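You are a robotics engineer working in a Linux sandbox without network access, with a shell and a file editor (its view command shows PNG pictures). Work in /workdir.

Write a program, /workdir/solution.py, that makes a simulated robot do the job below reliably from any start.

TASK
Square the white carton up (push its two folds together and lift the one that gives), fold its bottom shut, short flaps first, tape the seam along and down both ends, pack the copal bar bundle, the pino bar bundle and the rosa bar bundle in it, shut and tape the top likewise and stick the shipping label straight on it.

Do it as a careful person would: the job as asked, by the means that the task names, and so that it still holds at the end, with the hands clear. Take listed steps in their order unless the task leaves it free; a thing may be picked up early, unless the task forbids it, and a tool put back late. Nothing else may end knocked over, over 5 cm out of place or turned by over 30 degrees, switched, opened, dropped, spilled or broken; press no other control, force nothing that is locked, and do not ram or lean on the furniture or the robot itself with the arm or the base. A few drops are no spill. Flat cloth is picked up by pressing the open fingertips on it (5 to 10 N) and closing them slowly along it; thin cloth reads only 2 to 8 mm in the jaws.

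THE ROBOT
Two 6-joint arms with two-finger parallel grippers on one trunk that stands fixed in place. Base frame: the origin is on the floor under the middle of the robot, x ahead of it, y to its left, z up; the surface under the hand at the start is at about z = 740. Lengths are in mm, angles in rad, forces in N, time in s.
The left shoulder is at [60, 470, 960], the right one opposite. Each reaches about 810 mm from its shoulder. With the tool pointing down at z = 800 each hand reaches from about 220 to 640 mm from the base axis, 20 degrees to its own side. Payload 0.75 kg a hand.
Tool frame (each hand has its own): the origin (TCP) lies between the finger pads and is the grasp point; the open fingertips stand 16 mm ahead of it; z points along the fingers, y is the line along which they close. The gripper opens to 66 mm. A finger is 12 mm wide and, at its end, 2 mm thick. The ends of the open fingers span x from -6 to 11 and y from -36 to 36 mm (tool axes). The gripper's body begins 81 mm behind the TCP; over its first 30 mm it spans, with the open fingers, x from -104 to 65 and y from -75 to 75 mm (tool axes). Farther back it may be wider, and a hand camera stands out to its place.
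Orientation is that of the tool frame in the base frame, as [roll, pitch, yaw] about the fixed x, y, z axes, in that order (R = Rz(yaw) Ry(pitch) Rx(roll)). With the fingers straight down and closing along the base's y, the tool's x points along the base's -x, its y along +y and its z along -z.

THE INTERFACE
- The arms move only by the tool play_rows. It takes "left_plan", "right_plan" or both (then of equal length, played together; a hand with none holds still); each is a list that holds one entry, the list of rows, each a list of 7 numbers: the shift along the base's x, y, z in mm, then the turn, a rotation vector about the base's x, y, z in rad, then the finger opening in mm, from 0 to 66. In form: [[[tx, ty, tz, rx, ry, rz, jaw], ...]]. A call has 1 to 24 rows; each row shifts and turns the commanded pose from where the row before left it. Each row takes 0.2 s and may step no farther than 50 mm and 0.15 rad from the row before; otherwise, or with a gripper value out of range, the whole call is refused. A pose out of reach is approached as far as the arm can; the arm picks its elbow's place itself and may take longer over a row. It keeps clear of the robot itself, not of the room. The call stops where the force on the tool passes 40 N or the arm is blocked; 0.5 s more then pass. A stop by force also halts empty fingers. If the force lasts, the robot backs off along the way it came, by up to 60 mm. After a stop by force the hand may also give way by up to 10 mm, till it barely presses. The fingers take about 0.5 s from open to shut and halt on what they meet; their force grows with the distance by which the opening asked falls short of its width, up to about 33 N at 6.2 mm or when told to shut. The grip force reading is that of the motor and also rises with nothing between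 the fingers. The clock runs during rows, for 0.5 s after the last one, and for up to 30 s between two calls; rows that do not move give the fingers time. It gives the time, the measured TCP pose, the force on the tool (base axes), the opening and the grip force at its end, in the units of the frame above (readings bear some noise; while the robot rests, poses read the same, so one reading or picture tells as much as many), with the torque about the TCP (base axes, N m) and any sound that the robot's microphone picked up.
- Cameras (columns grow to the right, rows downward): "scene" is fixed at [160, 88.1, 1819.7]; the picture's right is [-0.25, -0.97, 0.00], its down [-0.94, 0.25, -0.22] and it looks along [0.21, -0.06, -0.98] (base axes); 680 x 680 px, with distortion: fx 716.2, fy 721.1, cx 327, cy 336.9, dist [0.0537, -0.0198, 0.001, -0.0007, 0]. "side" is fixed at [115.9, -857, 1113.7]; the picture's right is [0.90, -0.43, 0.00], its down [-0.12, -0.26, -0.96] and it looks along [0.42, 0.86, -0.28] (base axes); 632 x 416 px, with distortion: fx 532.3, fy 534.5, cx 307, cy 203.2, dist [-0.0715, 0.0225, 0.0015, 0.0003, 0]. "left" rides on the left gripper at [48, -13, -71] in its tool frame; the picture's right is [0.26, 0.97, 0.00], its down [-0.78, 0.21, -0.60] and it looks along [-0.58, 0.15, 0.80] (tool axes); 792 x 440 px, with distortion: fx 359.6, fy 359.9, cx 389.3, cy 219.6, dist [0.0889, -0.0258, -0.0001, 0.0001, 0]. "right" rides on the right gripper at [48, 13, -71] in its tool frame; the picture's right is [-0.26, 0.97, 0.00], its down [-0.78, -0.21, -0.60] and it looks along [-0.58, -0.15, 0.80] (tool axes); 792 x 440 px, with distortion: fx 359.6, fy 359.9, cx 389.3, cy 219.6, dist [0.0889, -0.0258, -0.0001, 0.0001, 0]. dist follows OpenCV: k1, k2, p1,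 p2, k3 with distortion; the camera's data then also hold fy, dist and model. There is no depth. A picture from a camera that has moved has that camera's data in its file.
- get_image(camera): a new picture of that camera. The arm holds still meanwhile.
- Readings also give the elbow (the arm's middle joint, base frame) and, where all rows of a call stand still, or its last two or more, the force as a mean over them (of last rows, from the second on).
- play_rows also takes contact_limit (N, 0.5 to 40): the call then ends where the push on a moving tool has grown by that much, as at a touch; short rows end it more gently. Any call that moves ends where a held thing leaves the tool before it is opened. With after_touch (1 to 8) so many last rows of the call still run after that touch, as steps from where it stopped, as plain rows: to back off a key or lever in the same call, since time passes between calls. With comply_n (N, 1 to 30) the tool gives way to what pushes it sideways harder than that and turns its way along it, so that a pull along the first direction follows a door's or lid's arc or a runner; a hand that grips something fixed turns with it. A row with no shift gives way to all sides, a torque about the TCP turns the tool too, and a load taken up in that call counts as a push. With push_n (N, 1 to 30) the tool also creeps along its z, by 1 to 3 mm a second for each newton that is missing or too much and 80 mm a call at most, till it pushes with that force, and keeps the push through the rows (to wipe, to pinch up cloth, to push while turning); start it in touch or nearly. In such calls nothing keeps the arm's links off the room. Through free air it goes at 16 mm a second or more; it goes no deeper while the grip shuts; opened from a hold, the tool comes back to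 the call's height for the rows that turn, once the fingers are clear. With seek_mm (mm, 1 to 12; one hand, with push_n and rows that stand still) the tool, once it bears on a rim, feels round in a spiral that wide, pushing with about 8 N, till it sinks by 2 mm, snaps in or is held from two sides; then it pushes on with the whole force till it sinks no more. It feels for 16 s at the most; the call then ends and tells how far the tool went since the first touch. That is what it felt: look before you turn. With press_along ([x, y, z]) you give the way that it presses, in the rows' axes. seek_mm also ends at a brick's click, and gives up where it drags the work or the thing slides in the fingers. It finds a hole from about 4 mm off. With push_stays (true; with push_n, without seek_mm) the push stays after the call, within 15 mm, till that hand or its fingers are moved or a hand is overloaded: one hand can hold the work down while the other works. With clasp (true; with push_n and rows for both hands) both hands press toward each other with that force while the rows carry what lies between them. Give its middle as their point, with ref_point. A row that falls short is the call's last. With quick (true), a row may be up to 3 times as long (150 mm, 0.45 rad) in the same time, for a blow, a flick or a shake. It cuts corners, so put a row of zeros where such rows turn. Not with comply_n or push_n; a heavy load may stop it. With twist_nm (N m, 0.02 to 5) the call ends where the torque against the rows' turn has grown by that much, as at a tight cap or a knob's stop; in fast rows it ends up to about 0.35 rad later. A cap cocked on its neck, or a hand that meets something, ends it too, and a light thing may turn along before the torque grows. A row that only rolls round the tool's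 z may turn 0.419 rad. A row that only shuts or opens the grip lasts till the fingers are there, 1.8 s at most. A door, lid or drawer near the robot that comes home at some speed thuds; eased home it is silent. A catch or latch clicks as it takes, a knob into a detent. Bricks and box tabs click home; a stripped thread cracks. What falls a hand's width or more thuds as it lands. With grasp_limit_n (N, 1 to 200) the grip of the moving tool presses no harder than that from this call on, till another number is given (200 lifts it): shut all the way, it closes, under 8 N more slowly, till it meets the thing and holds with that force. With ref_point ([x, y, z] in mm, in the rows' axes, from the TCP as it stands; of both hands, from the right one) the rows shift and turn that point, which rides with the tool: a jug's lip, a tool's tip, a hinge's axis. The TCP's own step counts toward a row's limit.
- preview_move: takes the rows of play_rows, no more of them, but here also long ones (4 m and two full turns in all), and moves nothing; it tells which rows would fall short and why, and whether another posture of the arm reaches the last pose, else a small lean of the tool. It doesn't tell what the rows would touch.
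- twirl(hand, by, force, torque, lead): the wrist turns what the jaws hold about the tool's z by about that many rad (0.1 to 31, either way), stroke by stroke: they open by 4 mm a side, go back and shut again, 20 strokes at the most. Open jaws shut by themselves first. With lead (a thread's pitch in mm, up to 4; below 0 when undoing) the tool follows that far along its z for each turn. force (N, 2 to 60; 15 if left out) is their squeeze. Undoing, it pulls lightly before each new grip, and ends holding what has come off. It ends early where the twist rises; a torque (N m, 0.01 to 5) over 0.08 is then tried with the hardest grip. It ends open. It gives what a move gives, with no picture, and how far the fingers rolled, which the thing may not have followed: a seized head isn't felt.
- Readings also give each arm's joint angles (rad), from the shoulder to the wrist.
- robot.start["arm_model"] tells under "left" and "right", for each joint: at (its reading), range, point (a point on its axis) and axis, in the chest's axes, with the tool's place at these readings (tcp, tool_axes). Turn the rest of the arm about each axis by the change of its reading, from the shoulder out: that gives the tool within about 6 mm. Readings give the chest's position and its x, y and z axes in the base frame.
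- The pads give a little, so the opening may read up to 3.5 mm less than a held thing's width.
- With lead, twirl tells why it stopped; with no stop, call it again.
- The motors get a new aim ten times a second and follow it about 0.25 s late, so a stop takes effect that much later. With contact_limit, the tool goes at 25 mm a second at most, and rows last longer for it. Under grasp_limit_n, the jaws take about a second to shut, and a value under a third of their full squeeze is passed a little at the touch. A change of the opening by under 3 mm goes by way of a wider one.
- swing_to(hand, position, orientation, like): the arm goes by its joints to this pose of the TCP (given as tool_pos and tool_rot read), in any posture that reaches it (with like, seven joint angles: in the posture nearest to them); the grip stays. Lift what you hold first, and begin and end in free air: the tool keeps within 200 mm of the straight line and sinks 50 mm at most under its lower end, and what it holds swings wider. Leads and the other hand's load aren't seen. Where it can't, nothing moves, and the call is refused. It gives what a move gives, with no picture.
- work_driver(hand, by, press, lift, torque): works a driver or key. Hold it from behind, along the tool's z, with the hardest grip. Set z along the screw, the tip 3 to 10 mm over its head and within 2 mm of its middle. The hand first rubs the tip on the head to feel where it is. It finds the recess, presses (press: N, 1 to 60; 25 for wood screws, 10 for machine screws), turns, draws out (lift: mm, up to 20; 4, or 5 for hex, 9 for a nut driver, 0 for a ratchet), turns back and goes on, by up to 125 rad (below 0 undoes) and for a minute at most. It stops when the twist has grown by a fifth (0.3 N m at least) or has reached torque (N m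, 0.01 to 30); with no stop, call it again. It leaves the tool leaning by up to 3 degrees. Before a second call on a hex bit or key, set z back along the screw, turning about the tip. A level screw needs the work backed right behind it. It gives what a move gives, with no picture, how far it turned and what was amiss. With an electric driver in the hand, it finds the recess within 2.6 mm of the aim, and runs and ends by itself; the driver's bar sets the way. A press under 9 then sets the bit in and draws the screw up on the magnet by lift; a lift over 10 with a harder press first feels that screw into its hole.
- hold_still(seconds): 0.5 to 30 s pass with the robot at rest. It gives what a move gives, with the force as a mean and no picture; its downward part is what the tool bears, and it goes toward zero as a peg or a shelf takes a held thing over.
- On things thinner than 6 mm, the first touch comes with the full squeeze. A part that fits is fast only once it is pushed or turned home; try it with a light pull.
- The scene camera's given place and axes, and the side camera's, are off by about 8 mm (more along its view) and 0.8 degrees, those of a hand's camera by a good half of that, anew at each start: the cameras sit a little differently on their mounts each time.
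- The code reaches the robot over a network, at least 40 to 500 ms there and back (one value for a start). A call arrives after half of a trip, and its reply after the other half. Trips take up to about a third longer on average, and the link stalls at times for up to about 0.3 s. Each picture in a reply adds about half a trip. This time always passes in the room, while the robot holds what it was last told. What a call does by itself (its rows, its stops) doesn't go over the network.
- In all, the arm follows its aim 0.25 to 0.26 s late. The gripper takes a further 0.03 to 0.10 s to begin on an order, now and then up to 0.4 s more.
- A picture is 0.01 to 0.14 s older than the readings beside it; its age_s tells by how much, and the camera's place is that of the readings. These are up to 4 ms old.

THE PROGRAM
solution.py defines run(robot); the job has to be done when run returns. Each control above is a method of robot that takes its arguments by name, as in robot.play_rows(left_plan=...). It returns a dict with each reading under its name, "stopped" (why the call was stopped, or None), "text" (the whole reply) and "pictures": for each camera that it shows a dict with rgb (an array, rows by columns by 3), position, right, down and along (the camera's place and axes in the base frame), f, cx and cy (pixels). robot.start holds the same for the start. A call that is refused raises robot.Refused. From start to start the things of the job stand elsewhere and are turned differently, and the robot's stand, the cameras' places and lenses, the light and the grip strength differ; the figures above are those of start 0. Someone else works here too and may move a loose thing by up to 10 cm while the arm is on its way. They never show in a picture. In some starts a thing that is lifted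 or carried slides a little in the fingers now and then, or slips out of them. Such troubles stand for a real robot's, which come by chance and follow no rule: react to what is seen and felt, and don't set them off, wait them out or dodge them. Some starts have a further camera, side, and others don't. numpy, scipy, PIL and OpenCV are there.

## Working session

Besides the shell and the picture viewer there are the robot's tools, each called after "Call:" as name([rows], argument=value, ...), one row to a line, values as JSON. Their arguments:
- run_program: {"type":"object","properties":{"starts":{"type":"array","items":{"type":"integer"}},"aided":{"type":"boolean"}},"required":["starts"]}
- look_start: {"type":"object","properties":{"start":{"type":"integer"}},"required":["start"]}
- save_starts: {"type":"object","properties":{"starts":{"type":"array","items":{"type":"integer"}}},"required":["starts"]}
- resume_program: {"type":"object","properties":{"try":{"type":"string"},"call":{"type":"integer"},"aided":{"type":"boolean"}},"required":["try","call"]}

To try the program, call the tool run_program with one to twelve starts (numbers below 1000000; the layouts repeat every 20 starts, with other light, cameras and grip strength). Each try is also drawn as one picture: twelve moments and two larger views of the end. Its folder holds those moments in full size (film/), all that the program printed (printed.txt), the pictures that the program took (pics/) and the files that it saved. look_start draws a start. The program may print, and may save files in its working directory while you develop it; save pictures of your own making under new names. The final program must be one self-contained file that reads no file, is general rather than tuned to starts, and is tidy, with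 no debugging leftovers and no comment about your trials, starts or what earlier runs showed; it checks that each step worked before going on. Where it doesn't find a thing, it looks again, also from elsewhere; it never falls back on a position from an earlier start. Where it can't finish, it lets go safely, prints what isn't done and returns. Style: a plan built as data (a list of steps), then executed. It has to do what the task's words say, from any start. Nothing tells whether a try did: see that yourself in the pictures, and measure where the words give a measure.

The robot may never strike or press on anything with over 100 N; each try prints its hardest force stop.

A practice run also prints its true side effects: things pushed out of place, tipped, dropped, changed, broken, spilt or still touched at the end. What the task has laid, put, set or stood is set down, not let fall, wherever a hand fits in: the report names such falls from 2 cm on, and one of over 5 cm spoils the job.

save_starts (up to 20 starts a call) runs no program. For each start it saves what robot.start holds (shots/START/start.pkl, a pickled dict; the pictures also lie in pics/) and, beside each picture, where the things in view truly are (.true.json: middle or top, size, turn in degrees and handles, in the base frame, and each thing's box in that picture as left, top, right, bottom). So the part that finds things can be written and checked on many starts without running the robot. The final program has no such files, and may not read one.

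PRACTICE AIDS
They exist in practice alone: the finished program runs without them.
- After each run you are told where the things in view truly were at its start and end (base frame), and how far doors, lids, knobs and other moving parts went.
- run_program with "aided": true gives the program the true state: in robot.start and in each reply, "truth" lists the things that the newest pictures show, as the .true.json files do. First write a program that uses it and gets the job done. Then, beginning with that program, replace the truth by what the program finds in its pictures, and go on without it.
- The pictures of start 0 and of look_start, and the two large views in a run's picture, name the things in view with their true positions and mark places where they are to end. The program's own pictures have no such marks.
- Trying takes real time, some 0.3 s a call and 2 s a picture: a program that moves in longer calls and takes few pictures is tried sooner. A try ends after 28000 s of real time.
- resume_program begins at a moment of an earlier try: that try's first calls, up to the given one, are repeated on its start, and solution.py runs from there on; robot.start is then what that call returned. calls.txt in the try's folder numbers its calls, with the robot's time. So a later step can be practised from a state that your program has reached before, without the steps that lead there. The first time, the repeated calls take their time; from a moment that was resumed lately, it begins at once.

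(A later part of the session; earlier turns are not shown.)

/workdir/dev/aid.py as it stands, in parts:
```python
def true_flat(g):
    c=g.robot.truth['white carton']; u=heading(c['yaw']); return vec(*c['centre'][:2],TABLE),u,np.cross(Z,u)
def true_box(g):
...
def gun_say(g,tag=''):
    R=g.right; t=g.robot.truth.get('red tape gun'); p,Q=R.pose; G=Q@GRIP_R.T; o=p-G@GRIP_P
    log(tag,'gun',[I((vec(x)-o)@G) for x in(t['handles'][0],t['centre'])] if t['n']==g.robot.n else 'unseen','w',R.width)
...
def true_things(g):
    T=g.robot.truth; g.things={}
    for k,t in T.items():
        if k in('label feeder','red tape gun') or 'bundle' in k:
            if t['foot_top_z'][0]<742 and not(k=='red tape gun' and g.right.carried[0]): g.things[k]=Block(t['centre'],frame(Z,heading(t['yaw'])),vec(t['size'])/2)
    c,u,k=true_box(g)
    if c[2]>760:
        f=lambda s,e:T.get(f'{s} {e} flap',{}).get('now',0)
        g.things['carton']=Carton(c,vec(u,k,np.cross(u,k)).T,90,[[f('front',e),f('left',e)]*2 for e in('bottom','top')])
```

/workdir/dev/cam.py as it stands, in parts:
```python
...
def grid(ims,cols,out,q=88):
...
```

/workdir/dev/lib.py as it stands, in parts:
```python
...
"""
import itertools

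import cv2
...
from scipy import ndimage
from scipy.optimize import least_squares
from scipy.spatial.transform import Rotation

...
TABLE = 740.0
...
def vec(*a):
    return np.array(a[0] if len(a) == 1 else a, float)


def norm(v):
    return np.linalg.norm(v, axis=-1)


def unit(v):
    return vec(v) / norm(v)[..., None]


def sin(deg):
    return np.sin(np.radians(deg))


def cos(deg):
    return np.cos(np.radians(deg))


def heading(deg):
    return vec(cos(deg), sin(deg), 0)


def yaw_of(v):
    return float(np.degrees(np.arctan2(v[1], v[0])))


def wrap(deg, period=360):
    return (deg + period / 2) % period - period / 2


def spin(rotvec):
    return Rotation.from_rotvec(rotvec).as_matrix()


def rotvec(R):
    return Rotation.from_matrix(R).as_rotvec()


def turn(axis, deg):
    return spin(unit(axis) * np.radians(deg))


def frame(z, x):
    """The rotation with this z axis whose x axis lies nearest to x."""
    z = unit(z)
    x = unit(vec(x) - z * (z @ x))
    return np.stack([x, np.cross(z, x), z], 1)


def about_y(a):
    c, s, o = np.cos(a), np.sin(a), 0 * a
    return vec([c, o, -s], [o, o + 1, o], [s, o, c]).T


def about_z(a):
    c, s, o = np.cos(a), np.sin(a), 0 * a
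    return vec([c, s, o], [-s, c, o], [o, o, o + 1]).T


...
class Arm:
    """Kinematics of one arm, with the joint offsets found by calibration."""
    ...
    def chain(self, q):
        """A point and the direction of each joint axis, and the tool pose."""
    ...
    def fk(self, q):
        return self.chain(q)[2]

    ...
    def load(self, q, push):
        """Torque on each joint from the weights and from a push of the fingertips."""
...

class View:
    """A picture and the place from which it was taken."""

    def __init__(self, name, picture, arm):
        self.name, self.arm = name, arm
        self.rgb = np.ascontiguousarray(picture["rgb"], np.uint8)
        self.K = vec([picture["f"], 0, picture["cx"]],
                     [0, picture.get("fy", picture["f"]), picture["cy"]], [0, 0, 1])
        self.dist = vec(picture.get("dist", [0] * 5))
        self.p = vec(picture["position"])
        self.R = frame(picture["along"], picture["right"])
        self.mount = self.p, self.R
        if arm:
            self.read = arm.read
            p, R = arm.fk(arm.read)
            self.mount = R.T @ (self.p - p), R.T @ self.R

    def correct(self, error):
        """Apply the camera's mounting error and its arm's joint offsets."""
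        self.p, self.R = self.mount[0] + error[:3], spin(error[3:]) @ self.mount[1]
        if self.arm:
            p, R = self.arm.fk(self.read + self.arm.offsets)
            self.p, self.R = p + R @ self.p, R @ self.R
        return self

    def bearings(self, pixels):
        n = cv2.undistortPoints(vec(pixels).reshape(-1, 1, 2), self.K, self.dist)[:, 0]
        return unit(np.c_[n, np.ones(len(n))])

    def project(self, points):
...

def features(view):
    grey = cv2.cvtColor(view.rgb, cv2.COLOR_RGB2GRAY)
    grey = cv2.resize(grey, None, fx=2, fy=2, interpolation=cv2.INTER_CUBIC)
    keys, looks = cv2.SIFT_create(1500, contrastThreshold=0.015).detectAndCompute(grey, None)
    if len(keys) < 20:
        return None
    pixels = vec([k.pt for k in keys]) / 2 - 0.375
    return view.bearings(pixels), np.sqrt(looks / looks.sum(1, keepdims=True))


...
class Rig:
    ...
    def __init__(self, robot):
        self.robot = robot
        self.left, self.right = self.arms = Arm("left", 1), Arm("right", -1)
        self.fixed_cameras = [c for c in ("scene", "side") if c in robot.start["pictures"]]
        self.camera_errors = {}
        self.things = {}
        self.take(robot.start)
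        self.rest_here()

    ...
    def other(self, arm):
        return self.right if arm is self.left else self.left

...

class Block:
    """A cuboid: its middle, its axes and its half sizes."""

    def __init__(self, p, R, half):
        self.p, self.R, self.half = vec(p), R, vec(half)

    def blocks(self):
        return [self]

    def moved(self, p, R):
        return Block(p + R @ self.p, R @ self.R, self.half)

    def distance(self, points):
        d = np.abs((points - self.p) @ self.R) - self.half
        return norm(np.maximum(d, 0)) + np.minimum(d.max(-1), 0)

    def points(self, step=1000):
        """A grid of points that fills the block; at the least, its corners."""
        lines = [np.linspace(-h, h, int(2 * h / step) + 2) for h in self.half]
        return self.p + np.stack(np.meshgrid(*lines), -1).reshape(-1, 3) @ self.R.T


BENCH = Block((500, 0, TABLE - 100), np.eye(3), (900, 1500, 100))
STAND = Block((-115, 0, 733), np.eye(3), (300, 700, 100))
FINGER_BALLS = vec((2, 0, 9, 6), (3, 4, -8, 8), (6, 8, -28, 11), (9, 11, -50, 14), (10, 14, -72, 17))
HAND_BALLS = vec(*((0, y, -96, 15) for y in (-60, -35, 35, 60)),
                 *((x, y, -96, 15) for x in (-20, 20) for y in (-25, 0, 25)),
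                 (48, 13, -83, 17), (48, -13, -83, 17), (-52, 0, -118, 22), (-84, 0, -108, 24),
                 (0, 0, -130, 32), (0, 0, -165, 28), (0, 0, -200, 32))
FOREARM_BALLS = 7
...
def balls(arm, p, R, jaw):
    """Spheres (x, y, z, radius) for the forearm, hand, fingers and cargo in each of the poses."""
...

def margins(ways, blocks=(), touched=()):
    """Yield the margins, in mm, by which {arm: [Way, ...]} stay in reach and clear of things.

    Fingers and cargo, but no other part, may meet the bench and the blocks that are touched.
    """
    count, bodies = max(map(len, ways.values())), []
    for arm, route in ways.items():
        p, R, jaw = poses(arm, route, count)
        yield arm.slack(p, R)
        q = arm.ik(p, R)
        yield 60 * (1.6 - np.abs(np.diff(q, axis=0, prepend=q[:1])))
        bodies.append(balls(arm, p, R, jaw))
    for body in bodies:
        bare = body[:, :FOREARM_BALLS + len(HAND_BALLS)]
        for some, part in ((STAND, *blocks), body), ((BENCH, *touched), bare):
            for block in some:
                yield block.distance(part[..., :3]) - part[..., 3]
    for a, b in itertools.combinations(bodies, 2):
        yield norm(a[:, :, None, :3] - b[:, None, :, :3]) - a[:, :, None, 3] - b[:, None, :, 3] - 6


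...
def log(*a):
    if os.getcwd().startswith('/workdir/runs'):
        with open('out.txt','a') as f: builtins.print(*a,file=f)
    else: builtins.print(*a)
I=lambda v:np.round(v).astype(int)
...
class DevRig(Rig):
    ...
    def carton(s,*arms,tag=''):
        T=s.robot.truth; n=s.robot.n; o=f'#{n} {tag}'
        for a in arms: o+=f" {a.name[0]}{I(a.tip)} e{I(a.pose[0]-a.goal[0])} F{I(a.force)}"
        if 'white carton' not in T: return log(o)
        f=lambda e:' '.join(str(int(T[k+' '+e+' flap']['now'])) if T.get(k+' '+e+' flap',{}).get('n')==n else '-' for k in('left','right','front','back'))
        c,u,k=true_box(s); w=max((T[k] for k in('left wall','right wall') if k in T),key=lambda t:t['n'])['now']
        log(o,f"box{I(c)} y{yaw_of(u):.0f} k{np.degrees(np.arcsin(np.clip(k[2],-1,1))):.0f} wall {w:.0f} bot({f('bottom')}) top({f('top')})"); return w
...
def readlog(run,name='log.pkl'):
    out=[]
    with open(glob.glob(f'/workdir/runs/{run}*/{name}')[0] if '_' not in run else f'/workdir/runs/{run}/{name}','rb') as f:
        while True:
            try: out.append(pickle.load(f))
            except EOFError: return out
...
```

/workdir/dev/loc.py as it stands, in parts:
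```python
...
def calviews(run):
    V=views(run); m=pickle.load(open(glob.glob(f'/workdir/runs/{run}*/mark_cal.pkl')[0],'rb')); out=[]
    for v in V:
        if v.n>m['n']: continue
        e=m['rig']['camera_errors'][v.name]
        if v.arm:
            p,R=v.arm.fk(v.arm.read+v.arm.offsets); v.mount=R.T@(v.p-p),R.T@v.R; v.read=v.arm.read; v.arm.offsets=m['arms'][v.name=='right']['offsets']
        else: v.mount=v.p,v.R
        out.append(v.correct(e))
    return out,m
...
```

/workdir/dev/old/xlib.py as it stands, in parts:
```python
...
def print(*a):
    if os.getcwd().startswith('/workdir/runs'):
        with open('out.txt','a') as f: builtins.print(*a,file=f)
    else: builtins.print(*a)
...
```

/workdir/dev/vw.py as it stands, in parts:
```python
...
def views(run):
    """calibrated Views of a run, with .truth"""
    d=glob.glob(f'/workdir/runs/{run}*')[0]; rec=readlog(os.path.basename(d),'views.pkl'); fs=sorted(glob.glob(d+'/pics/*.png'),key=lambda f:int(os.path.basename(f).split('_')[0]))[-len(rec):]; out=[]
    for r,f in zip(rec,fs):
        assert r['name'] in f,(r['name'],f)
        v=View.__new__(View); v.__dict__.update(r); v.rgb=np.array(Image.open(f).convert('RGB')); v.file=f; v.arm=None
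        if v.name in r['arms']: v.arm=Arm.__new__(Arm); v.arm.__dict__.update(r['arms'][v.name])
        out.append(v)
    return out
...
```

View /workdir/v/a.jpg

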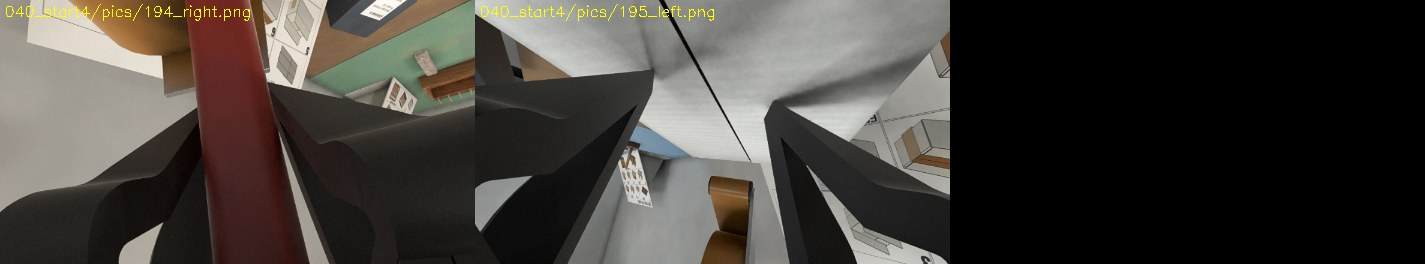

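```bash
cd /workdir/dev; mkdir -p old/v1; cp -r src aid.py harness.py lib.py dry.py old/v1/; mv e2*.py e3*.py e4*.py e5*.py old/v1/
python3 - <<'EOF'
import re
s=open('src/00_head.py').read()
s=s.replace('import itertools\n','import copy\nimport itertools\n').replace('from scipy.optimize import least_squares\n','')
s=s.replace('''def about_y(a):''','''def level(yaw):
    return about_z(np.radians(yaw))


def leaning(toward, tilt, x):
    """A tool that points down, tilted toward a level direction."""
    return frame(toward * sin(tilt) - Z * cos(tilt), x)


def changed(thing, **values):
    thing = copy.copy(thing)
    vars(thing).update(values)
    return thing


def about_y(a):''')
open('src/00_head.py','w').write(s)
s=open('src/35_room.py').read()
i=s.index('class Block:'); j=s.index('BENCH =')
s=s[:i]+s[j:]
open('src/35_room.py','w').write(s)
EOF
cat > src/05_shapes.py <<'EOF'
class Block:
    """A cuboid: its middle, its half sizes, the colours that it shows and its axes."""

    def __init__(self, p, half, paints="", R=np.eye(3)):
        self.p, self.half, self.paints, self.R = vec(p), vec(half), paints, R

    def moved(self, p, R):
        return type(self)(p + R @ self.p, self.half, self.paints, R @ self.R)

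    def excess(self, local):
        return np.abs(local) - self.half

    def distance(self, points):
        d = self.excess((points - self.p) @ self.R)
        return norm(np.maximum(d, 0)) + np.minimum(d.max(-1), 0)

    def points(self, step=1000):
        """A grid of points that fills the block; at the least, its corners."""
        lines = [np.linspace(-h, h, int(2 * h / step) + 2) if h > 2 else 0 for h in self.half]
        return self.p + np.stack(np.meshgrid(*lines), -1).reshape(-1, 3) @ self.R.T

    def depth(self, eye, rays):
        """How far each ray from the eye goes till it meets the block."""
        start, rays = (eye - self.p) @ self.R, rays @ self.R + 1e-9
        a, b = (-self.half - start) / rays, (self.half - start) / rays
        near, far = np.minimum(a, b).max(-1), np.maximum(a, b).min(-1)
        return np.where((near < far) & (near > 0), near, np.inf)

    def outline(self, eye, step=9):
        """Points on the outline, each with its direction; all in the block's own axes."""
        found = []
        for i, j, k in (0, 1, 2), (1, 2, 0), (2, 0, 1):
            for a, b in itertools.product((1, -1), repeat=2):
                if (a * eye[j] > self.half[j]) != (b * eye[k] > self.half[k]):
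                    for t in spaced(self.half[i], step):
                        row = [0] * 6
                        row[i], row[j], row[k], row[3 + i] = t, a * self.half[j], b * self.half[k], 1
                        found.append(row)
        return found


class Drum(Block):
    """A cylinder about its z axis."""

    def excess(self, local):
        return np.stack([norm(local[..., :2]), np.abs(local[..., 2])], -1) - self.half[1:]

    def outline(self, eye, step=7):
        found, (radius, half) = [], self.half[1:]
        for side in 1, -1:
            for out in map(heading, spaced(180, np.degrees(step / radius))):
                if (out @ eye > radius) != (side * eye[2] > half):
                    found.append([*(out * radius + Z * side * half), -out[1], out[0], 0])
            out = heading(yaw_of(eye) + side * np.degrees(np.arccos(min(radius / norm(eye[:2]), 1))))
            if norm(eye[:2]) > radius:
                found += [[*(out * radius + Z * t), *Z] for t in spaced(half, step)]
        return found


def spaced(half, step):
    return np.linspace(-half, half, int(2 * half / step) + 2)[1:-1]


EOF
cat > src/40_things.py <<'EOF'
# ---------------------------------------------------------------- the things

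class Thing:
    """Something made of parts. Marks are level patches of colour by which it is first spotted."""

    parts = marks = ()
    yaws = range(-180, 180, 5)

    def __init__(self, p=TABLE * Z, R=np.eye(3)):
        self.p, self.R = p, R

    def blocks(self):
        return [part.moved(self.p, self.R) for part in self.parts]

    @property
    def yaw(self):
        return yaw_of(self.R[:, 0])

    @property
    def foot(self):
        return vec(*self.p[:2], TABLE)

    def placed(self, x, y, yaw):
        R = level(yaw - self.yaw)
        return changed(self, p=vec(x, y, TABLE) + R @ (self.p - self.foot), R=R @ self.R)

    def nudged(self, x, axes):
        return changed(self, p=self.p + axes @ x[:3], R=spin(axes @ np.radians(x[3:6])) @ self.R)


class Bundle(Thing):
    half = vec(87.5, 17, 12.5)

    def __init__(self, band):
        super().__init__()
        film = "wrap card copal pino rosa"
        self.parts = [Block((0, 0, 12.5), self.half, film)]
        self.marks = [Block((0, 0, 20), (83, 13, 0), film), Block((0, 0, 20), (20, 13, 0), band)]


class Label(Thing):
    """Its x points from the edge that overhangs the feeder to the far edge."""

    parts = Block((0, 0, 0), (45, 30, 0.1), "card"),


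class Feeder(Thing):
    outlet = vec(-38, 0, 75)
    parts = Block((0, 0, 37), (59, 60, 37), "slate black"), Label.parts[0].moved(outlet, np.eye(3))
    marks = (Block((30, 0, 75), (24, 55, 0), "slate"), Block((-20, 46, 75), (25, 10, 0), "slate"),
             Block((-20, -46, 75), (25, 10, 0), "slate"), Block(outlet, (41, 26, 0), "card"))


class Leaflet(Thing):
    yaws = range(-40, 41, 3)
    parts = [Block((48 * side, 0, 132.5), (1, 210, 141), "card", turn(Y, -20 * side)) for side in (-1, 1)]
    marks = [Block((h * 0.364 - 80, 0, h), (14, 205, 0), "card") for h in (0, 120, 220)]


class Gun(Thing):
    """The tape gun. Its x runs along the handle to the head, its z along the roll's axle."""

    roller = vec(235, -34.5, 0)
    parts = (Block((0, 0, 0), (62.5, 11, 18), "red"), Drum((130, 26, 0), (53, 53, 25), "tape"),
             Drum((130, 26, 26), (37, 37, 1), "red"), Drum(roller, (12, 12, 26), "black slate tape"))
    marks = (Block((0, 0, 45), (58, 9, 0), "red"), Drum((130, 26, 55), (33, 33, 0), "red"),
             Drum((130, 26, 55), (50, 50, 0), "red tape"))

    def __init__(self, p=(TABLE + 29) * Z, R=np.eye(3)):
        super().__init__(p, R)


CARD = 3.6
LENGTH, WIDTH, FLAP = 210.0, 130.0, 65.0                  # inner sizes
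END, SIDE = LENGTH / 2 + CARD / 2, WIDTH / 2 + CARD / 2   # from the middle to the middle of a wall
LONG_CREASE, SHORT_CREASE = 48.0, 44.0                    # from the middle to the flaps' creases
BOTTOM, TOP = 0, 1
LONG, SHORT = slice(0, 4, 2), slice(1, 4, 2)


class Carton(Thing):
    """Its x runs along it, y from bottom to top, z from the front wall to the back wall."""

    yaws = range(-150, -29, 3)

    def __init__(self):
        super().__init__((TABLE + WIDTH / 2 + CARD) * Z)   # p is the middle that it has when square
        self.opened = 2.0                                  # angle between the front wall and the end walls
        self.flaps = np.zeros((2, 4))                      # folded inward, by end and wall

    @property
    def parts(self):
        """The four walls, the four bottom flaps and the four top flaps."""
        reach = WIDTH * vec(cos(self.opened), 0, sin(self.opened))
        left, right = vec(-LENGTH, 0, -WIDTH) / 2, vec(LENGTH, 0, -WIDTH) / 2
        corners = left, right, right + reach, left + reach, left
        walls, flaps = [], ([], [])
        for i, (a, b) in enumerate(zip(corners, corners[1:])):
            half, along = norm(b - a) / 2, unit(b - a)
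            inward, crease = vec(-along[2], 0, along[0]), (LONG_CREASE, SHORT_CREASE)[i % 2]
            middle = (a + b - inward * CARD) / 2
            walls.append(Block(middle, (half, crease, CARD / 2), "card wrap", vec(along, Y, inward).T))
            for end, out in enumerate((-Y, Y)):
                c, s = cos(self.flaps[end, i]), sin(self.flaps[end, i])
                axes = vec(along, out * c + inward * s, inward * c - out * s)
                flaps[end].append(Block(middle + out * crease + axes[1] * FLAP / 2,
                                        (half - 3, FLAP / 2, CARD / 2), "card wrap", axes.T))
        return walls + flaps[BOTTOM] + flaps[TOP]

    @property
    def marks(self):
        if self.opened < 45:
            return Block((WIDTH / 2, 0, 10), (165, 108, 0), "card"),
        return Block((0, 0, 45), (END, SIDE if self.stands else 110, 0), "card wrap tape"),

    @property
    def stands(self):
        return abs(self.R[2, 1]) > 0.7

    @property
    def upper(self):
        return TOP if self.R[2, 1] > 0 else BOTTOM

    @property
    def rim(self):
        """Height of the upper long creases over the bench."""
        return self.p[2] + LONG_CREASE - TABLE

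    @property
    def yaw(self):
        """Heading of the long axis, toward the robot's right."""
        return wrap(super().yaw + 70, 180) - 70

    @property
    def foot(self):
        middle = self.p + self.stands * self.R[:, 0] * WIDTH / 2 * cos(self.opened)
        return vec(*middle[:2], TABLE)

    @property
    def axes(self):
        """The foot, the long axis and the level axis across it, which points away from the robot."""
        return self.foot, heading(self.yaw), heading(self.yaw + 90)

    def folded(self, which, angle):
        flaps = self.flaps.copy()
        flaps[self.upper, which] = angle
        return changed(self, flaps=flaps)

    def nudged(self, x, axes):
        carton = self.folded(slice(4), self.flaps[self.upper] + x[7:11])
        return changed(Thing.nudged(carton, x, axes), opened=self.opened + x[6])


EOF
cat > src/45_sight.py <<'EOF'
# ---------------------------------------------------------------- seeing

CELL = 4.0
BENCH_GRID = np.stack(np.meshgrid(np.arange(100, 900, CELL), np.arange(-820, 560, CELL), TABLE,
                                  indexing="ij"), -1)[:, :, 0]


def evidence(views, points, paints, screens=()):
    """From 1 where all the views show the points in those colours to -1 where they show others."""
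    votes, weights = 0, 0.02
    for view in views:
        weight = view.shows(points, screens) * unit(view.p - points)[..., 2] ** 2
        votes = votes + weight * (2 * view.painted(points, paints) - 1)
        weights = weights + weight
    return votes / weights


def spot(thing, views, others):
    """The thing, placed where its marks and a rim of bare bench fit the views best, and how well."""
    marks = thing.marks
    taken = np.any([block.distance(BENCH_GRID) < 12 for block in (STAND, *others)], 0)
    maps = [np.where(taken, -1, evidence(views, BENCH_GRID + Z * mark.p[2], mark.paints, others))
            for mark in marks] + [np.where(taken, 0, evidence(views, BENCH_GRID, "bench", others))]
    cells = int(max(norm(mark.p[:2]) + norm(mark.half) for mark in marks) / CELL) + 6
    patch = np.stack(np.mgrid[-cells:cells + 1, -cells:cells + 1, :1], -1)[:, :, 0] * CELL
    best = []
    for yaw in thing.yaws:
        gaps = [mark.distance(patch @ level(yaw) + Z * mark.p[2]) for mark in marks]
        shapes = [gap < 1 for gap in gaps] + [np.abs(np.min(gaps, 0) - 14) < 6]
        *inside, rim = (cv2.filter2D(m, -1, shape / shape.sum(), borderType=cv2.BORDER_CONSTANT)
                        for m, shape in zip(maps, shapes))
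        score = 0.65 * np.mean(inside, 0) + 0.35 * rim
        best.append((score.max(), *BENCH_GRID.reshape(-1, 3)[score.argmax(), :2], yaw))
    score, *place = max(best)
    return thing.placed(*place), score


def outline_profiles(parts, view, others, reach):
    """Look across the parts' outline, wherever the view shows it, for edges within reach.

    Gives for each point its part, its place in that part, the direction across the outline,
    the offsets that were looked at, how much like an edge each is, and the size of a pixel.
    """
    rows = vec([[i, *row] for i, part in enumerate(parts) for row in part.outline((view.p - part.p) @ part.R)])
    index, local = rows[:, 0].astype(int), rows[:, 1:4]
    points = on_parts(parts, index, local)
    out = unit(np.cross(on_parts(parts, index, local + rows[:, 4:]) - points, points - view.p))
    out *= np.sign(((points - on_parts(parts, index, 0 * local)) * out).sum(1))[:, None]
    depth, rays = norm(points - view.p), unit(points + 2.5 * out - view.p)
    seen = view.shows(points, others)
    for i, part in enumerate(parts):
        alike = vec([15 if other.paints == part.paints else -8 for other in parts])
        seen &= (index == i) | (part.depth(view.p, rays) > depth + alike[index])
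    index, local, points, out, pixel = (a[seen] for a in (index, local, points, out, depth / view.K[0, 0]))
    step = np.maximum(0.8 * pixel, reach / 22)
    offsets = np.outer(step, np.arange(-24, 25))
    line = points[:, None] + offsets[..., None] * out[:, None]
    colour, own = view.colours(line), view.painted(line, "")
    for paints in {part.paints for part in parts}:
        some = np.isin(index, [i for i, part in enumerate(parts) if part.paints == paints])
        own[some] = view.painted(line[some], paints)
    change = norm(colour[:, 4:-2] - colour[:, 2:-4]) + 1e-6
    peak = (change / ndimage.maximum_filter1d(change, 7, axis=1)) ** 6
    edge = peak * change**2 / (change**2 + 0.08**2) * own[:, :-6] * np.where(own[:, 6:], 0.4, 1)
    return index, local, out, offsets[:, 3:-3], edge, pixel


def on_parts(parts, index, local):
    p, R = vec([part.p for part in parts]), vec([part.R for part in parts])
    return p[index] + np.einsum("nij,nj->ni", R[index], local)


def outline_edges(thing, views, others, reach):
    parts = thing.blocks()
    return [np.concatenate(column) for column in zip(*(outline_profiles(parts, v, others, reach) for v in views))]


def support(thing, views, others):
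    """The share of the thing's outline along which the views show an edge."""
    *_, offsets, edge, pixel = outline_edges(thing, views, others, 0)
    return ((edge * (np.abs(offsets) < 1.5 + pixel[:, None])).max(1) > 0.2).sum() / (len(edge) + 8)


def fit(thing, views, others, spread, axes=np.eye(3), reaches=(24, 12, 6, 4)):
    """The thing, nudged till its outline lies on the edges in the views.

    spread tells how far its shift (3), turn (3) and shape (5) may be off.
    """
    spread = np.pad(vec(spread), (0, 11 - len(spread)))
    freedoms = np.diag(spread)[spread > 0]
    x = np.zeros(len(freedoms))
    for reach in reaches:
        index, local, out, offsets, edge, pixel = outline_edges(thing.nudged(x @ freedoms, axes), views, others, reach)
        here, *moved = (on_parts(thing.nudged(y @ freedoms, axes).blocks(), index, local)
                        for y in (x, *(x + 0.01 * np.eye(len(x)))))
        J = np.stack([((points - here) * out).sum(1) / 0.01 for points in moved], 1)
        dx = 0 * x
        for blur in reach * np.geomspace(0.6, 0.25, 8):
            variance = blur**2 + 0.5 * pixel**2
            odds = edge * np.exp(-(offsets - (J @ dx)[:, None]) ** 2 / (2 * variance[:, None])) + 1e-9
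            weight = 0.3 * odds.sum(1) / (odds.sum(1) + 0.6) / variance
            found = (odds * offsets).sum(1) / odds.sum(1)
            dx = np.linalg.solve(J.T @ (J * weight[:, None]) + np.eye(len(x)), J.T @ (weight * found) - x)
        x += dx
    return thing.nudged(x @ freedoms, axes)


EOF
python3 - <<'EOF'
s=open('src/20_cam.py').read()
s=s.replace('''class View:
    """A picture and the place from which it was taken."""

    def __init__(self, name, picture, arm):
        self.name, self.arm = name, arm
''','''PAINTS = {   # red, green over red and blue over red, where white card is (1, 1, 1)
    "card": (0.8, 1, 1), "bench": (0.52, 0.81, 0.65), "wrap": (0.68, 0.915, 0.85),
    "copal": (0.78, 1.08, 1.13), "pino": (0.8, 0.95, 1.035), "rosa": (0.83, 0.9, 0.945),
    "slate": (0.3, 1.07, 1.17), "black": (0.2, 1, 1.02), "red": (0.6, 0.4, 0.36),
    "tape": (0.55, 0.65, 0.33), "green": (0.5, 1.35, 1.15), "blue": (0.55, 1.2, 1.55)}


class View:
    """A picture, the place from which it was taken and how the arms then stood."""

    def __init__(self, name, picture, arms):
        self.name = name
        self.arm = next((arm for arm in arms if arm.name == name), None)
        self.postures = {arm: (arm.read, arm.width) for arm in arms}
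''').replace('''        if arm:
            self.read = arm.read
            p, R = arm.fk(arm.read)
''','''        if self.arm:
            self.read = self.arm.read
            p, R = self.arm.fk(self.read)
''').replace('''

def features(view):''','''
    def develop(self, white):
        """Name the colour of each pixel, and find how far off an arm is in the way."""
        self.image = cv2.GaussianBlur(np.minimum(self.rgb / white, 255 / white.max()), (0, 0), 0.8) + 0.01
        shade = np.dstack([0.13 * np.log(self.image[..., 0]), self.image[..., 1:] / self.image[..., :1]])
        self.paints = np.argmin([norm(shade - (0.13 * np.log(r), g, b)) for r, g, b in PAINTS.values()], 0)
        rows, columns = np.mgrid[4:self.rgb.shape[0] + 4:8, 4:self.rgb.shape[1] + 4:8]
        rays = self.bearings(np.dstack([columns, rows])) @ self.R.T
        body = np.concatenate([whole_arm(arm, *posture) for arm, posture in self.postures.items()])
        offset, radius = body[:, :3] - self.p, body[:, 3] + 0.012 * norm(body[:, :3] - self.p)
        along = rays @ offset.T
        hit = (along > 0) & (norm(offset) > radius + 8) & (norm(offset) ** 2 - along**2 < radius**2)
        self.arm_depth = np.where(hit, along, np.inf).min(1).reshape(rows.shape)
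        return self

    def pixels(self, points):
        return np.clip(self.project(points), 0, vec(self.rgb.shape[1::-1]) - 1).T[::-1]

    def colours(self, points):
        pixels = self.pixels(points)
        return vec([ndimage.map_coordinates(self.image[..., k], pixels, order=1) for k in range(3)]).T

    def painted(self, points, paints):
        """Whether the picture shows each point in one of the named colours."""
        row, column = np.rint(self.pixels(points)).astype(int)
        return np.isin(list(PAINTS), paints.split())[self.paints[row, column]].T

    def shows(self, points, screens=()):
        """Whether each point is in the picture, with neither the robot nor a screen before it."""
        row, column = self.pixels(points).astype(int)
        height, width = self.paints.shape
        depth, rays = norm(points - self.p), unit(points - self.p)
        seen = ((row > 3) & (row < height - 4) & (column > 3) & (column < width - 4)).T
        seen &= (rays @ self.R[:, 2] > 0.5) & (self.arm_depth[row // 8, column // 8].T > depth)
        for block in (STAND, *screens):
            seen[seen] = block.depth(self.p, rays[seen]) > depth[seen]
        return seen


def white_of(views):
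    """The colour in which a camera shows white card."""
    pixels = np.concatenate([view.rgb[::4, ::4].reshape(-1, 3) for view in views])
    order = np.argsort(pixels.min(1))
    return pixels[order[int(0.94 * len(order)):int(0.99 * len(order))]].mean(0)


def features(view):''')
open('src/20_cam.py','w').write(s)
s=open('src/35_room.py').read()
s=s.replace('Block((500, 0, TABLE - 100), np.eye(3), (900, 1500, 100))','Block((500, 0, TABLE - 100), (900, 1500, 100))').replace('Block((-115, 0, 733), np.eye(3), (300, 700, 100))','Block((-115, 0, 733), (300, 700, 100))')
s=s.replace('''def margins(''','''def whole_arm(arm, read, jaw):
    """Spheres that cover all of an arm at those readings, with no gaps between them."""
    joints, _, (p, R) = arm.chain(read + arm.offsets)
    body = balls(arm, p[None], R[None], [jaw])[0]
    fingers = [np.linspace([*(p + R @ (2, side * (jaw / 2 + 1), 11)), 6.5],
                           [*(p + R @ (0, side * (jaw / 2 + 20), -70)), 24], 16) for side in (1, -1)]
    limbs = [np.linspace([*a, 45], [*b, 45], 9) for a, b in zip((joints[0] - 130 * Z, *joints[1:3]), joints[1:4])]
    return np.concatenate([body[FOREARM_BALLS:FOREARM_BALLS + len(HAND_BALLS)], *fingers, *limbs])


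def margins(''')
open('src/35_room.py','w').write(s)
EOF
cat > pt.py <<'EOF'
# perception test helpers (old-format runs)
import glob,pickle,os,time,sys
exec(''.join(open(f).read() for f in sorted(glob.glob('/workdir/dev/src/*.py'))))
from PIL import Image
from cam import grid
np.set_printoptions(suppress=True,precision=1,linewidth=220); I=lambda v:np.round(v).astype(int)
def readlog(f):
    out=[]
    with open(f,'rb') as f:
        while True:
            try: out.append(pickle.load(f))
            except EOFError: return out
def mkarm(d):
    a=Arm(d['name'],d['side']); a.__dict__.update(d); return a
def oldviews(run,cal=None):
    d=glob.glob(f'/workdir/runs/{run}*')[0]; rec=readlog(d+'/views.pkl'); fs=sorted(glob.glob(d+'/pics/*.png'),key=lambda f:int(os.path.basename(f).split('_')[0]))[-len(rec):]; V=[]
    m=None if cal else pickle.load(open(d+'/mark_cal.pkl','rb'))
    for r,f in zip(rec,fs):
        v=View.__new__(View); v.__dict__.update(r); v.rgb=np.array(Image.open(f).convert('RGB')); v.file=f; A={k:mkarm(a) for k,a in r['arms'].items()}; v.arm=A.get(v.name); v.postures={a:(a.read,a.width) for a in A.values()}; v.A=A
        if m and v.n<=m['n']:
            v.mount=v.p,v.R
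            if v.arm: p,R=v.arm.pose; v.mount=R.T@(v.p-p),R.T@v.R; v.read=v.arm.read
            for a,b in zip(A.values(),m['arms']): a.offsets=b['offsets']
            v.correct(m['rig']['camera_errors'][v.name])
        V.append(v)
    for v in V: v.develop(white_of([w for w in (cal or V)[:14] if w.name==v.name]))
    return V
def draw(v,things,others=(),k=1):
    im=v.rgb.copy(); m=np.isfinite(v.arm_depth).repeat(8,0).repeat(8,1)[:im.shape[0],:im.shape[1]]; im[m]=im[m]*.7+[0,0,70]; im=cv2.resize(im,None,fx=k,fy=k,interpolation=cv2.INTER_CUBIC)
    for t in things:
        parts=t.blocks(); i,l,o,s,e,px=outline_profiles(parts,v,others,0); ok=(e*(np.abs(s)<1.5+px[:,None])).max(1)>.2
        for (x,y),g in zip(I((v.project(on_parts(parts,i,l))+.5)*k-.5),ok): cv2.circle(im,(int(x),int(y)),1,(0,200,0) if g else (255,0,0),-1)
    return im
def out(ims,cols): grid(ims,cols,'/workdir/v/a.jpg')
def crop(v,im,P,r,k):
    x,y=I(v.project(P)*k); r*=k; return np.pad(im,((r,r),(r,r),(0,0)))[max(y,0):max(y,0)+2*r,max(x,0):max(x,0)+2*r]
EOF
python3 - <<'EOF'
from pt import *
t=time.time(); V=oldviews('058_start23'); print(time.time()-t); T={}
for k,th in dict(gun=Gun(),feeder=Feeder(),carton=Carton(),leaflet=Leaflet(),copal=Bundle('copal'),rosa=Bundle('rosa'),pino=Bundle('pino')).items():
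    O=[b for x in T.values() for b in x.blocks()]; t=time.time(); a,s=spot(th,V,O); t1=time.time(); b=fit(a,V,O,(10,10,0,0,0,4)); T[k]=b; print(k,a.p,a.yaw,round(s,2),b.p,round(b.yaw,1),round(support(b,V,O),2),round(t1-t,1),round(time.time()-t1,1))
pal=vec([(r,r*g,r*b) for r,g,b in PAINTS.values()]); pal[3:6]=(0,1,1),(.6,0,1),(1,0,.6); pal[2]=1,1,0
out([draw(V[i],T.values()) for i in(4,17,13)]+[(255*pal[V[4].paints]).clip(0,255).astype(np.uint8)],2)
EOF
```

```text
2.2295610904693604
gun [ 324. -576.  769.] 10.0 0.59 [ 323.8 -578.6  769. ] 10.4 0.76 1.8 0.2
feeder [508. 144. 740.] 40.0 0.65 [506.1 139.7 740. ] 37.7 0.77 2.9 0.1
carton [ 296.  -124.   808.6] -87.0 0.59 [ 263.9 -125.3  808.6] -86.3 0.93 1.3 0.3
leaflet [ 668. -204.  740.] -4.0 0.37 [ 671.6 -205.9  740. ] -2.4 0.59 4.1 0.3
copal [280.  32. 740.] 0.0 0.54 [277.9  34.4 740. ] -0.7 0.88 3.9 0.1
rosa [356. 264. 740.] 105.00000000000001 0.66 [352.8 262.5 740. ] 105.8 0.86 4.1 0.1
pino [300.  96. 740.] 0.0 0.56 [297.5  97.6 740. ] 1.5 0.92 4.1 0.1
```

View /workdir/v/a.jpg

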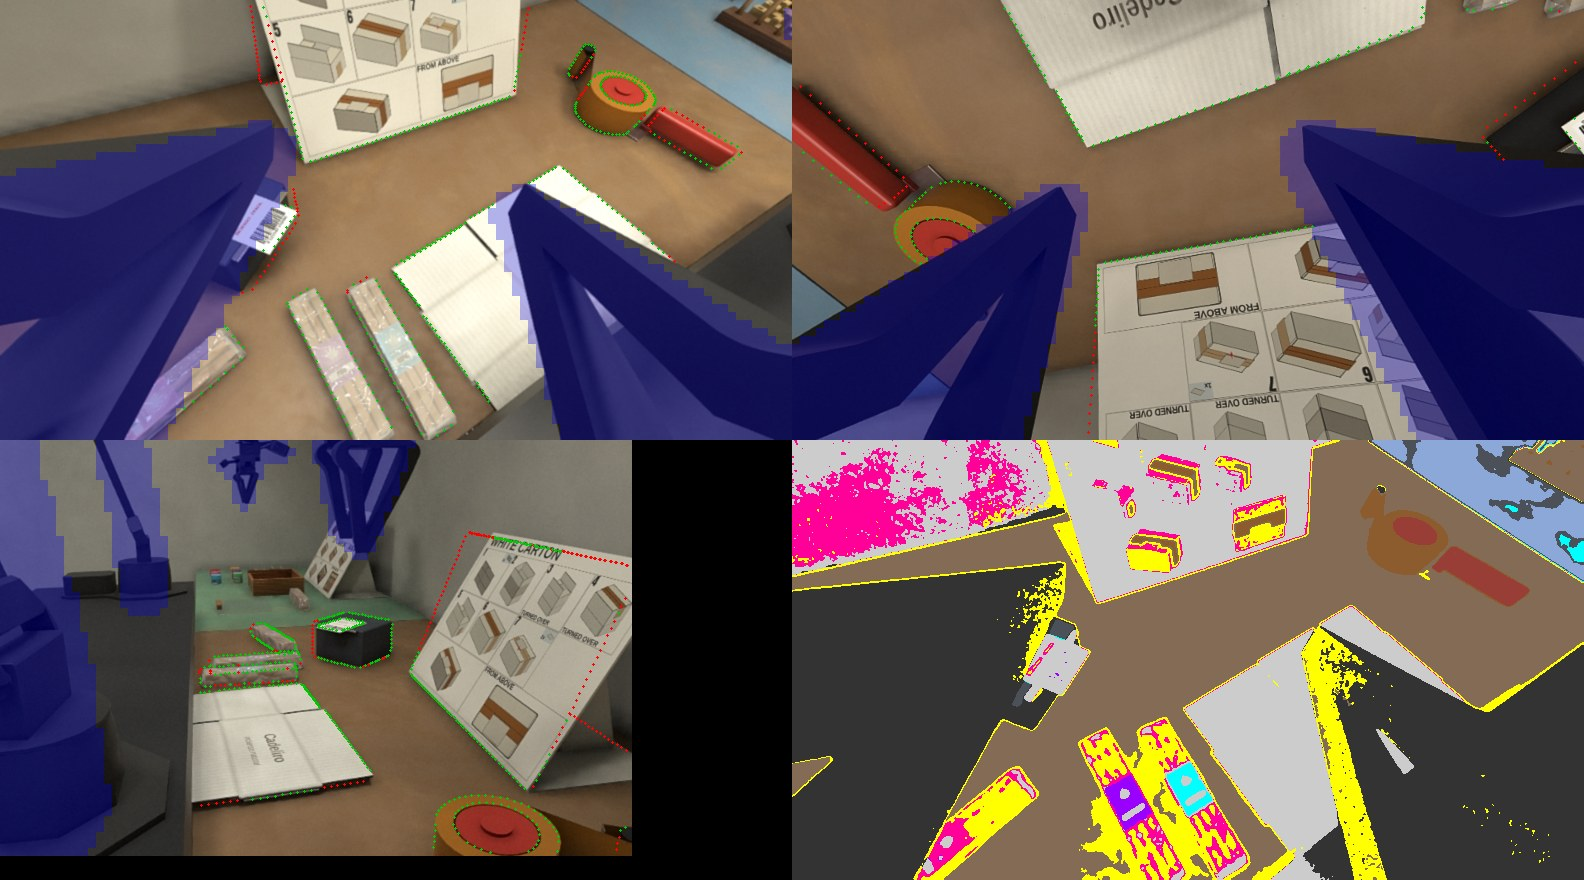

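```bash
cd /workdir/dev
python3 - <<'EOF'
from pt import *
class One(Thing):
    def nudged(s,x,axes):
        b=s.parts[0]; h=b.half+(x[[6,6,8]] if type(b) is Drum else x[6:9]); return changed(Thing.nudged(s,x,axes),parts=[type(b)(b.p,h,b.paints,b.R)])
res={}
for s in(20,22,24,26,27,28):
    V=oldviews(f'058_start{s}'); T=V[-1].truth; t=T['white carton']; c=fit(Carton().placed(*t['centre'][:2],t['yaw']),V,[],(10,10,1,0,0,4)); sh=(c.p-t['centre'])*[1,1,0]; print(s,sh,c.p[2],c.yaw-t['yaw'])
    def one(name,o,R,part,spread):
        th=One(o+sh+R@part.p,R@part.R); th.parts=[type(part)((0,0,0),part.half,part.paints)]; f=fit(th,V,[],spread,R,(24,24,12,6,4)); res.setdefault(name,[]).append(np.r_[(f.p-o-sh)@R,np.degrees(rotvec(R.T@f.R)),f.parts[0].half,10*support(f,V,[])])
    t=T['red tape gun']; o,R=vec(t['handles'][0]),level(t['yaw'])
    one('handle',o,R,Gun.parts[0],(5,5,5,0,0,3,4,4,4))
    for i,n in((1,'roll'),(2,'hub'),(3,'roller')): one(n,o,R,Gun.parts[i],(5,5,5,0,0,0,3,0,3*(i!=2)))
    t=T['label feeder']; o,R=vec(*t['centre'][:2],740),level(t['yaw']+90); one('feeder',o,R,Feeder.parts[0],(5,5,5,0,0,3,4,4,4)); one('label',o,R,Feeder.parts[1],(5,5,5,0,0,3,2,2,0))
    t=T['leaflet']; o,R=vec(*t['centre'][:2],740),level(t['yaw']+90); one('leaf',o,R,Block((-29,0,132),(1,210,148),'card',turn(Y,27)),(8,8,8,0,4,3,0,3,3))
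for k,r in res.items(): print(k,np.median(r,0),np.std(r,0))
EOF
```

```text
20 [5.2 0.8 0. ] 809.2583217671246 -0.37091678964389985
22 [-4.2 -6.5  0. ] 808.6094238137991 -0.9857967854422895
24 [ 8.3 -3.   0. ] 811.7361456849358 0.2471943724652732
26 [-0.2  2.4  0. ] 810.4259602343221 0.7319553499790175
27 [-5.1 -3.1  0. ] 809.2355020039167 -0.015328367497744466
28 [ 3.5 10.6  0. ] 810.1881872661413 0.7666816468454272
handle [ 6.1  0.6 -2.7  0.   0.   0.4 62.5 11.  18.   7.1] [2.4 1.4 1.1 0.  0.  0.7 0.  0.  0.  0.4]
roll [130.3  27.2  -0.5   0.    0.    0.   53.   53.   25.    7.5] [2.2 1.3 1.3 0.  0.  0.  0.  0.  0.  0.5]
hub [130.5  26.9  24.4   0.    0.    0.   37.   37.    1.    8. ] [2.4 1.9 1.4 0.  0.  0.  0.  0.  0.  0.5]
roller [236.2 -33.3  -1.8   0.    0.    0.   12.   12.   26.    6.6] [2.6 1.8 1.4 0.  0.  0.  0.  0.  0.  0.6]
feeder [ 3.9 -0.2 36.5  0.   0.   0.4 59.  60.  37.   6.4] [3.9 1.4 1.7 0.  0.  0.7 0.  0.  0.  0.2]
label [-38.5  -0.   74.8   0.    0.    0.1  45.   30.    0.1   9.4] [2.1 1.2 1.3 0.  0.  0.7 0.  0.  0.  0.2]
leaf [-21.5  -0.3 131.9  -0.1  29.7   0.4   1.  210.  148.    9. ] [1.  2.1 1.4 0.1 0.2 0.5 0.  0.  0.  0.5]
```

```bash
cd /workdir/dev; python3 - <<'EOF'
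import pt
from pt import *
class One(Thing):
    def nudged(s,x,axes):
        b=s.parts[0]; h=b.half+(x[[6,6,8]] if type(b) is Drum else x[6:9]); return changed(Thing.nudged(s,x,axes),parts=[type(b)(b.p,h,b.paints,b.R)])
oe,op=pt.outline_edges,pt.on_parts; REF=[None]
def oe2(th,*a): REF[0]=th.blocks()[0].half; return oe(th,*a)
pt.outline_edges=oe2; pt.on_parts=lambda P,i,l:op(P,i,l*P[0].half/REF[0])
res={}
for s in(20,22,24,26,27,28):
    V=oldviews(f'058_start{s}'); T=V[-1].truth; t=T['white carton']; c=fit(Carton().placed(*t['centre'][:2],t['yaw']),V,[],(10,10,1,0,0,4)); sh=(c.p-t['centre'])*[1,1,0]
    def one(name,o,R,part,spread):
        th=One(o+sh+R@part.p,R@part.R); th.parts=[type(part)((0,0,0),part.half,part.paints)]; f=fit(th,V,[],spread,R,(12,12,6,4,3)); res.setdefault(name,[]).append(np.r_[(f.p-o-sh)@R,np.degrees(rotvec(R.T@f.R)),f.parts[0].half,10*support(f,V,[])]); return f
    t=T['red tape gun']; o,R=vec(t['handles'][0]),level(t['yaw'])
    one('handle',o,R,Gun.parts[0],(5,5,5,0,0,3,4,4,4))
    for i,n in((1,'roll'),(2,'hub'),(3,'roller')): one(n,o,R,Gun.parts[i],(5,5,5,0,0,0,3,0,3*(i!=2)))
    t=T['label feeder']; o,R=vec(*t['centre'][:2],740),level(t['yaw']+90); one('feeder',o,R,Feeder.parts[0],(5,5,5,0,0,3,4,4,4)); one('label',o,R,Feeder.parts[1],(5,5,5,0,0,3,2,2,0))
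    t=T['pino bar bundle']; o,R=vec(*t['centre'][:2],740),level(t['yaw']+90); one('bundle',o,R,Bundle('pino').parts[0],(5,5,5,0,0,3,3,3,3))
    t=T['leaflet']; o,R=vec(*t['centre'][:2],740),level(t['yaw']+90); one('leaf',o,R,Block((-21,0,130),(1,210,148),'card',turn(Y,30)),(8,8,8,0,4,3,0,3,3))
for k,r in res.items(): print(k,np.median(r,0),np.std(r,0))
for r in('026','029','031','047','050','056'):
    L=readlog(glob.glob(f'/workdir/runs/{r}*/log.pkl')[0]); print(r,[int(max((l['truth'][k] for k in('left wall','right wall') if k in l['truth']),key=lambda t:t['n'])['now']) for l in L[::max(1,len(L)//12)]])
EOF
```

```text
handle [ 5.7  0.2  0.1  0.   0.   0.2 64.1 10.2 14.3  9. ] [2.3 2.7 3.7 0.  0.  0.6 0.3 0.8 1.5 0.4]
roll [130.5  26.5  -2.8   0.    0.    0.   53.2  53.2  27.7   7.9] [2.4 1.7 2.1 0.  0.  0.  0.3 0.3 1.3 0.5]
hub [130.5  26.9  24.4   0.    0.    0.   37.3  37.3   1.    8.1] [2.4 1.9 1.4 0.  0.  0.  0.2 0.2 0.  0.5]
roller [235.1 -33.2  -2.4   0.    0.    0.   12.2  12.2  27.3   6.4] [2.4 1.6 1.7 0.  0.  0.  0.5 0.5 0.5 0.6]
feeder [ 3.8 -0.4 36.6  0.   0.   0.3 54.  59.1 36.5  8.6] [2.6 1.5 1.7 0.  0.  0.5 0.3 0.3 0.2 0.2]
label [-38.4  -0.1  74.7   0.    0.    0.1  45.9  30.4   0.1   9.3] [2.1 1.2 1.2 0.  0.  0.7 0.2 0.2 0.  0.3]
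bundle [-2.1  0.1 12.1  0.   0.   0.2 86.2 16.8 11.6  8.8] [1.9 1.3 0.9 0.  0.  0.3 0.6 0.2 0.8 0.3]
leaf [-20.   -0.1 133.2  -0.1  30.    0.4   1.  210.  150.3   9.5] [1.1 2.1 1.4 0.1 0.2 0.5 0.  0.6 0.6 0.2]
026 [2, 2, 2, 2, 2, 2, 2, 2, 2, 10, 27, 82, 82, 135, 135, 91, 91, 91, 91, 86, 82, 81, 82]
029 [91, 91, 90, 89, 87, 87, 87, 87, 87, 87, 87, 87, 87, 87, 87, 87, 87, 87, 87, 87, 87, 87, 87]
031 [87, 87, 87, 87, 88, 88, 88, 88, 88, 88, 88, 90, 89, 89, 89]
047 [89, 89, 89, 89, 89, 89, 89, 89, 89, 89, 89, 89, 89, 89]
050 [89, 89, 89, 89, 89, 89, 89, 89, 89, 89, 89, 89, 89, 89, 89, 89, 89, 89, 89, 89]
056 [89, 89, 89, 89, 89, 89, 89, 89, 89, 89, 89, 90, 90]
```

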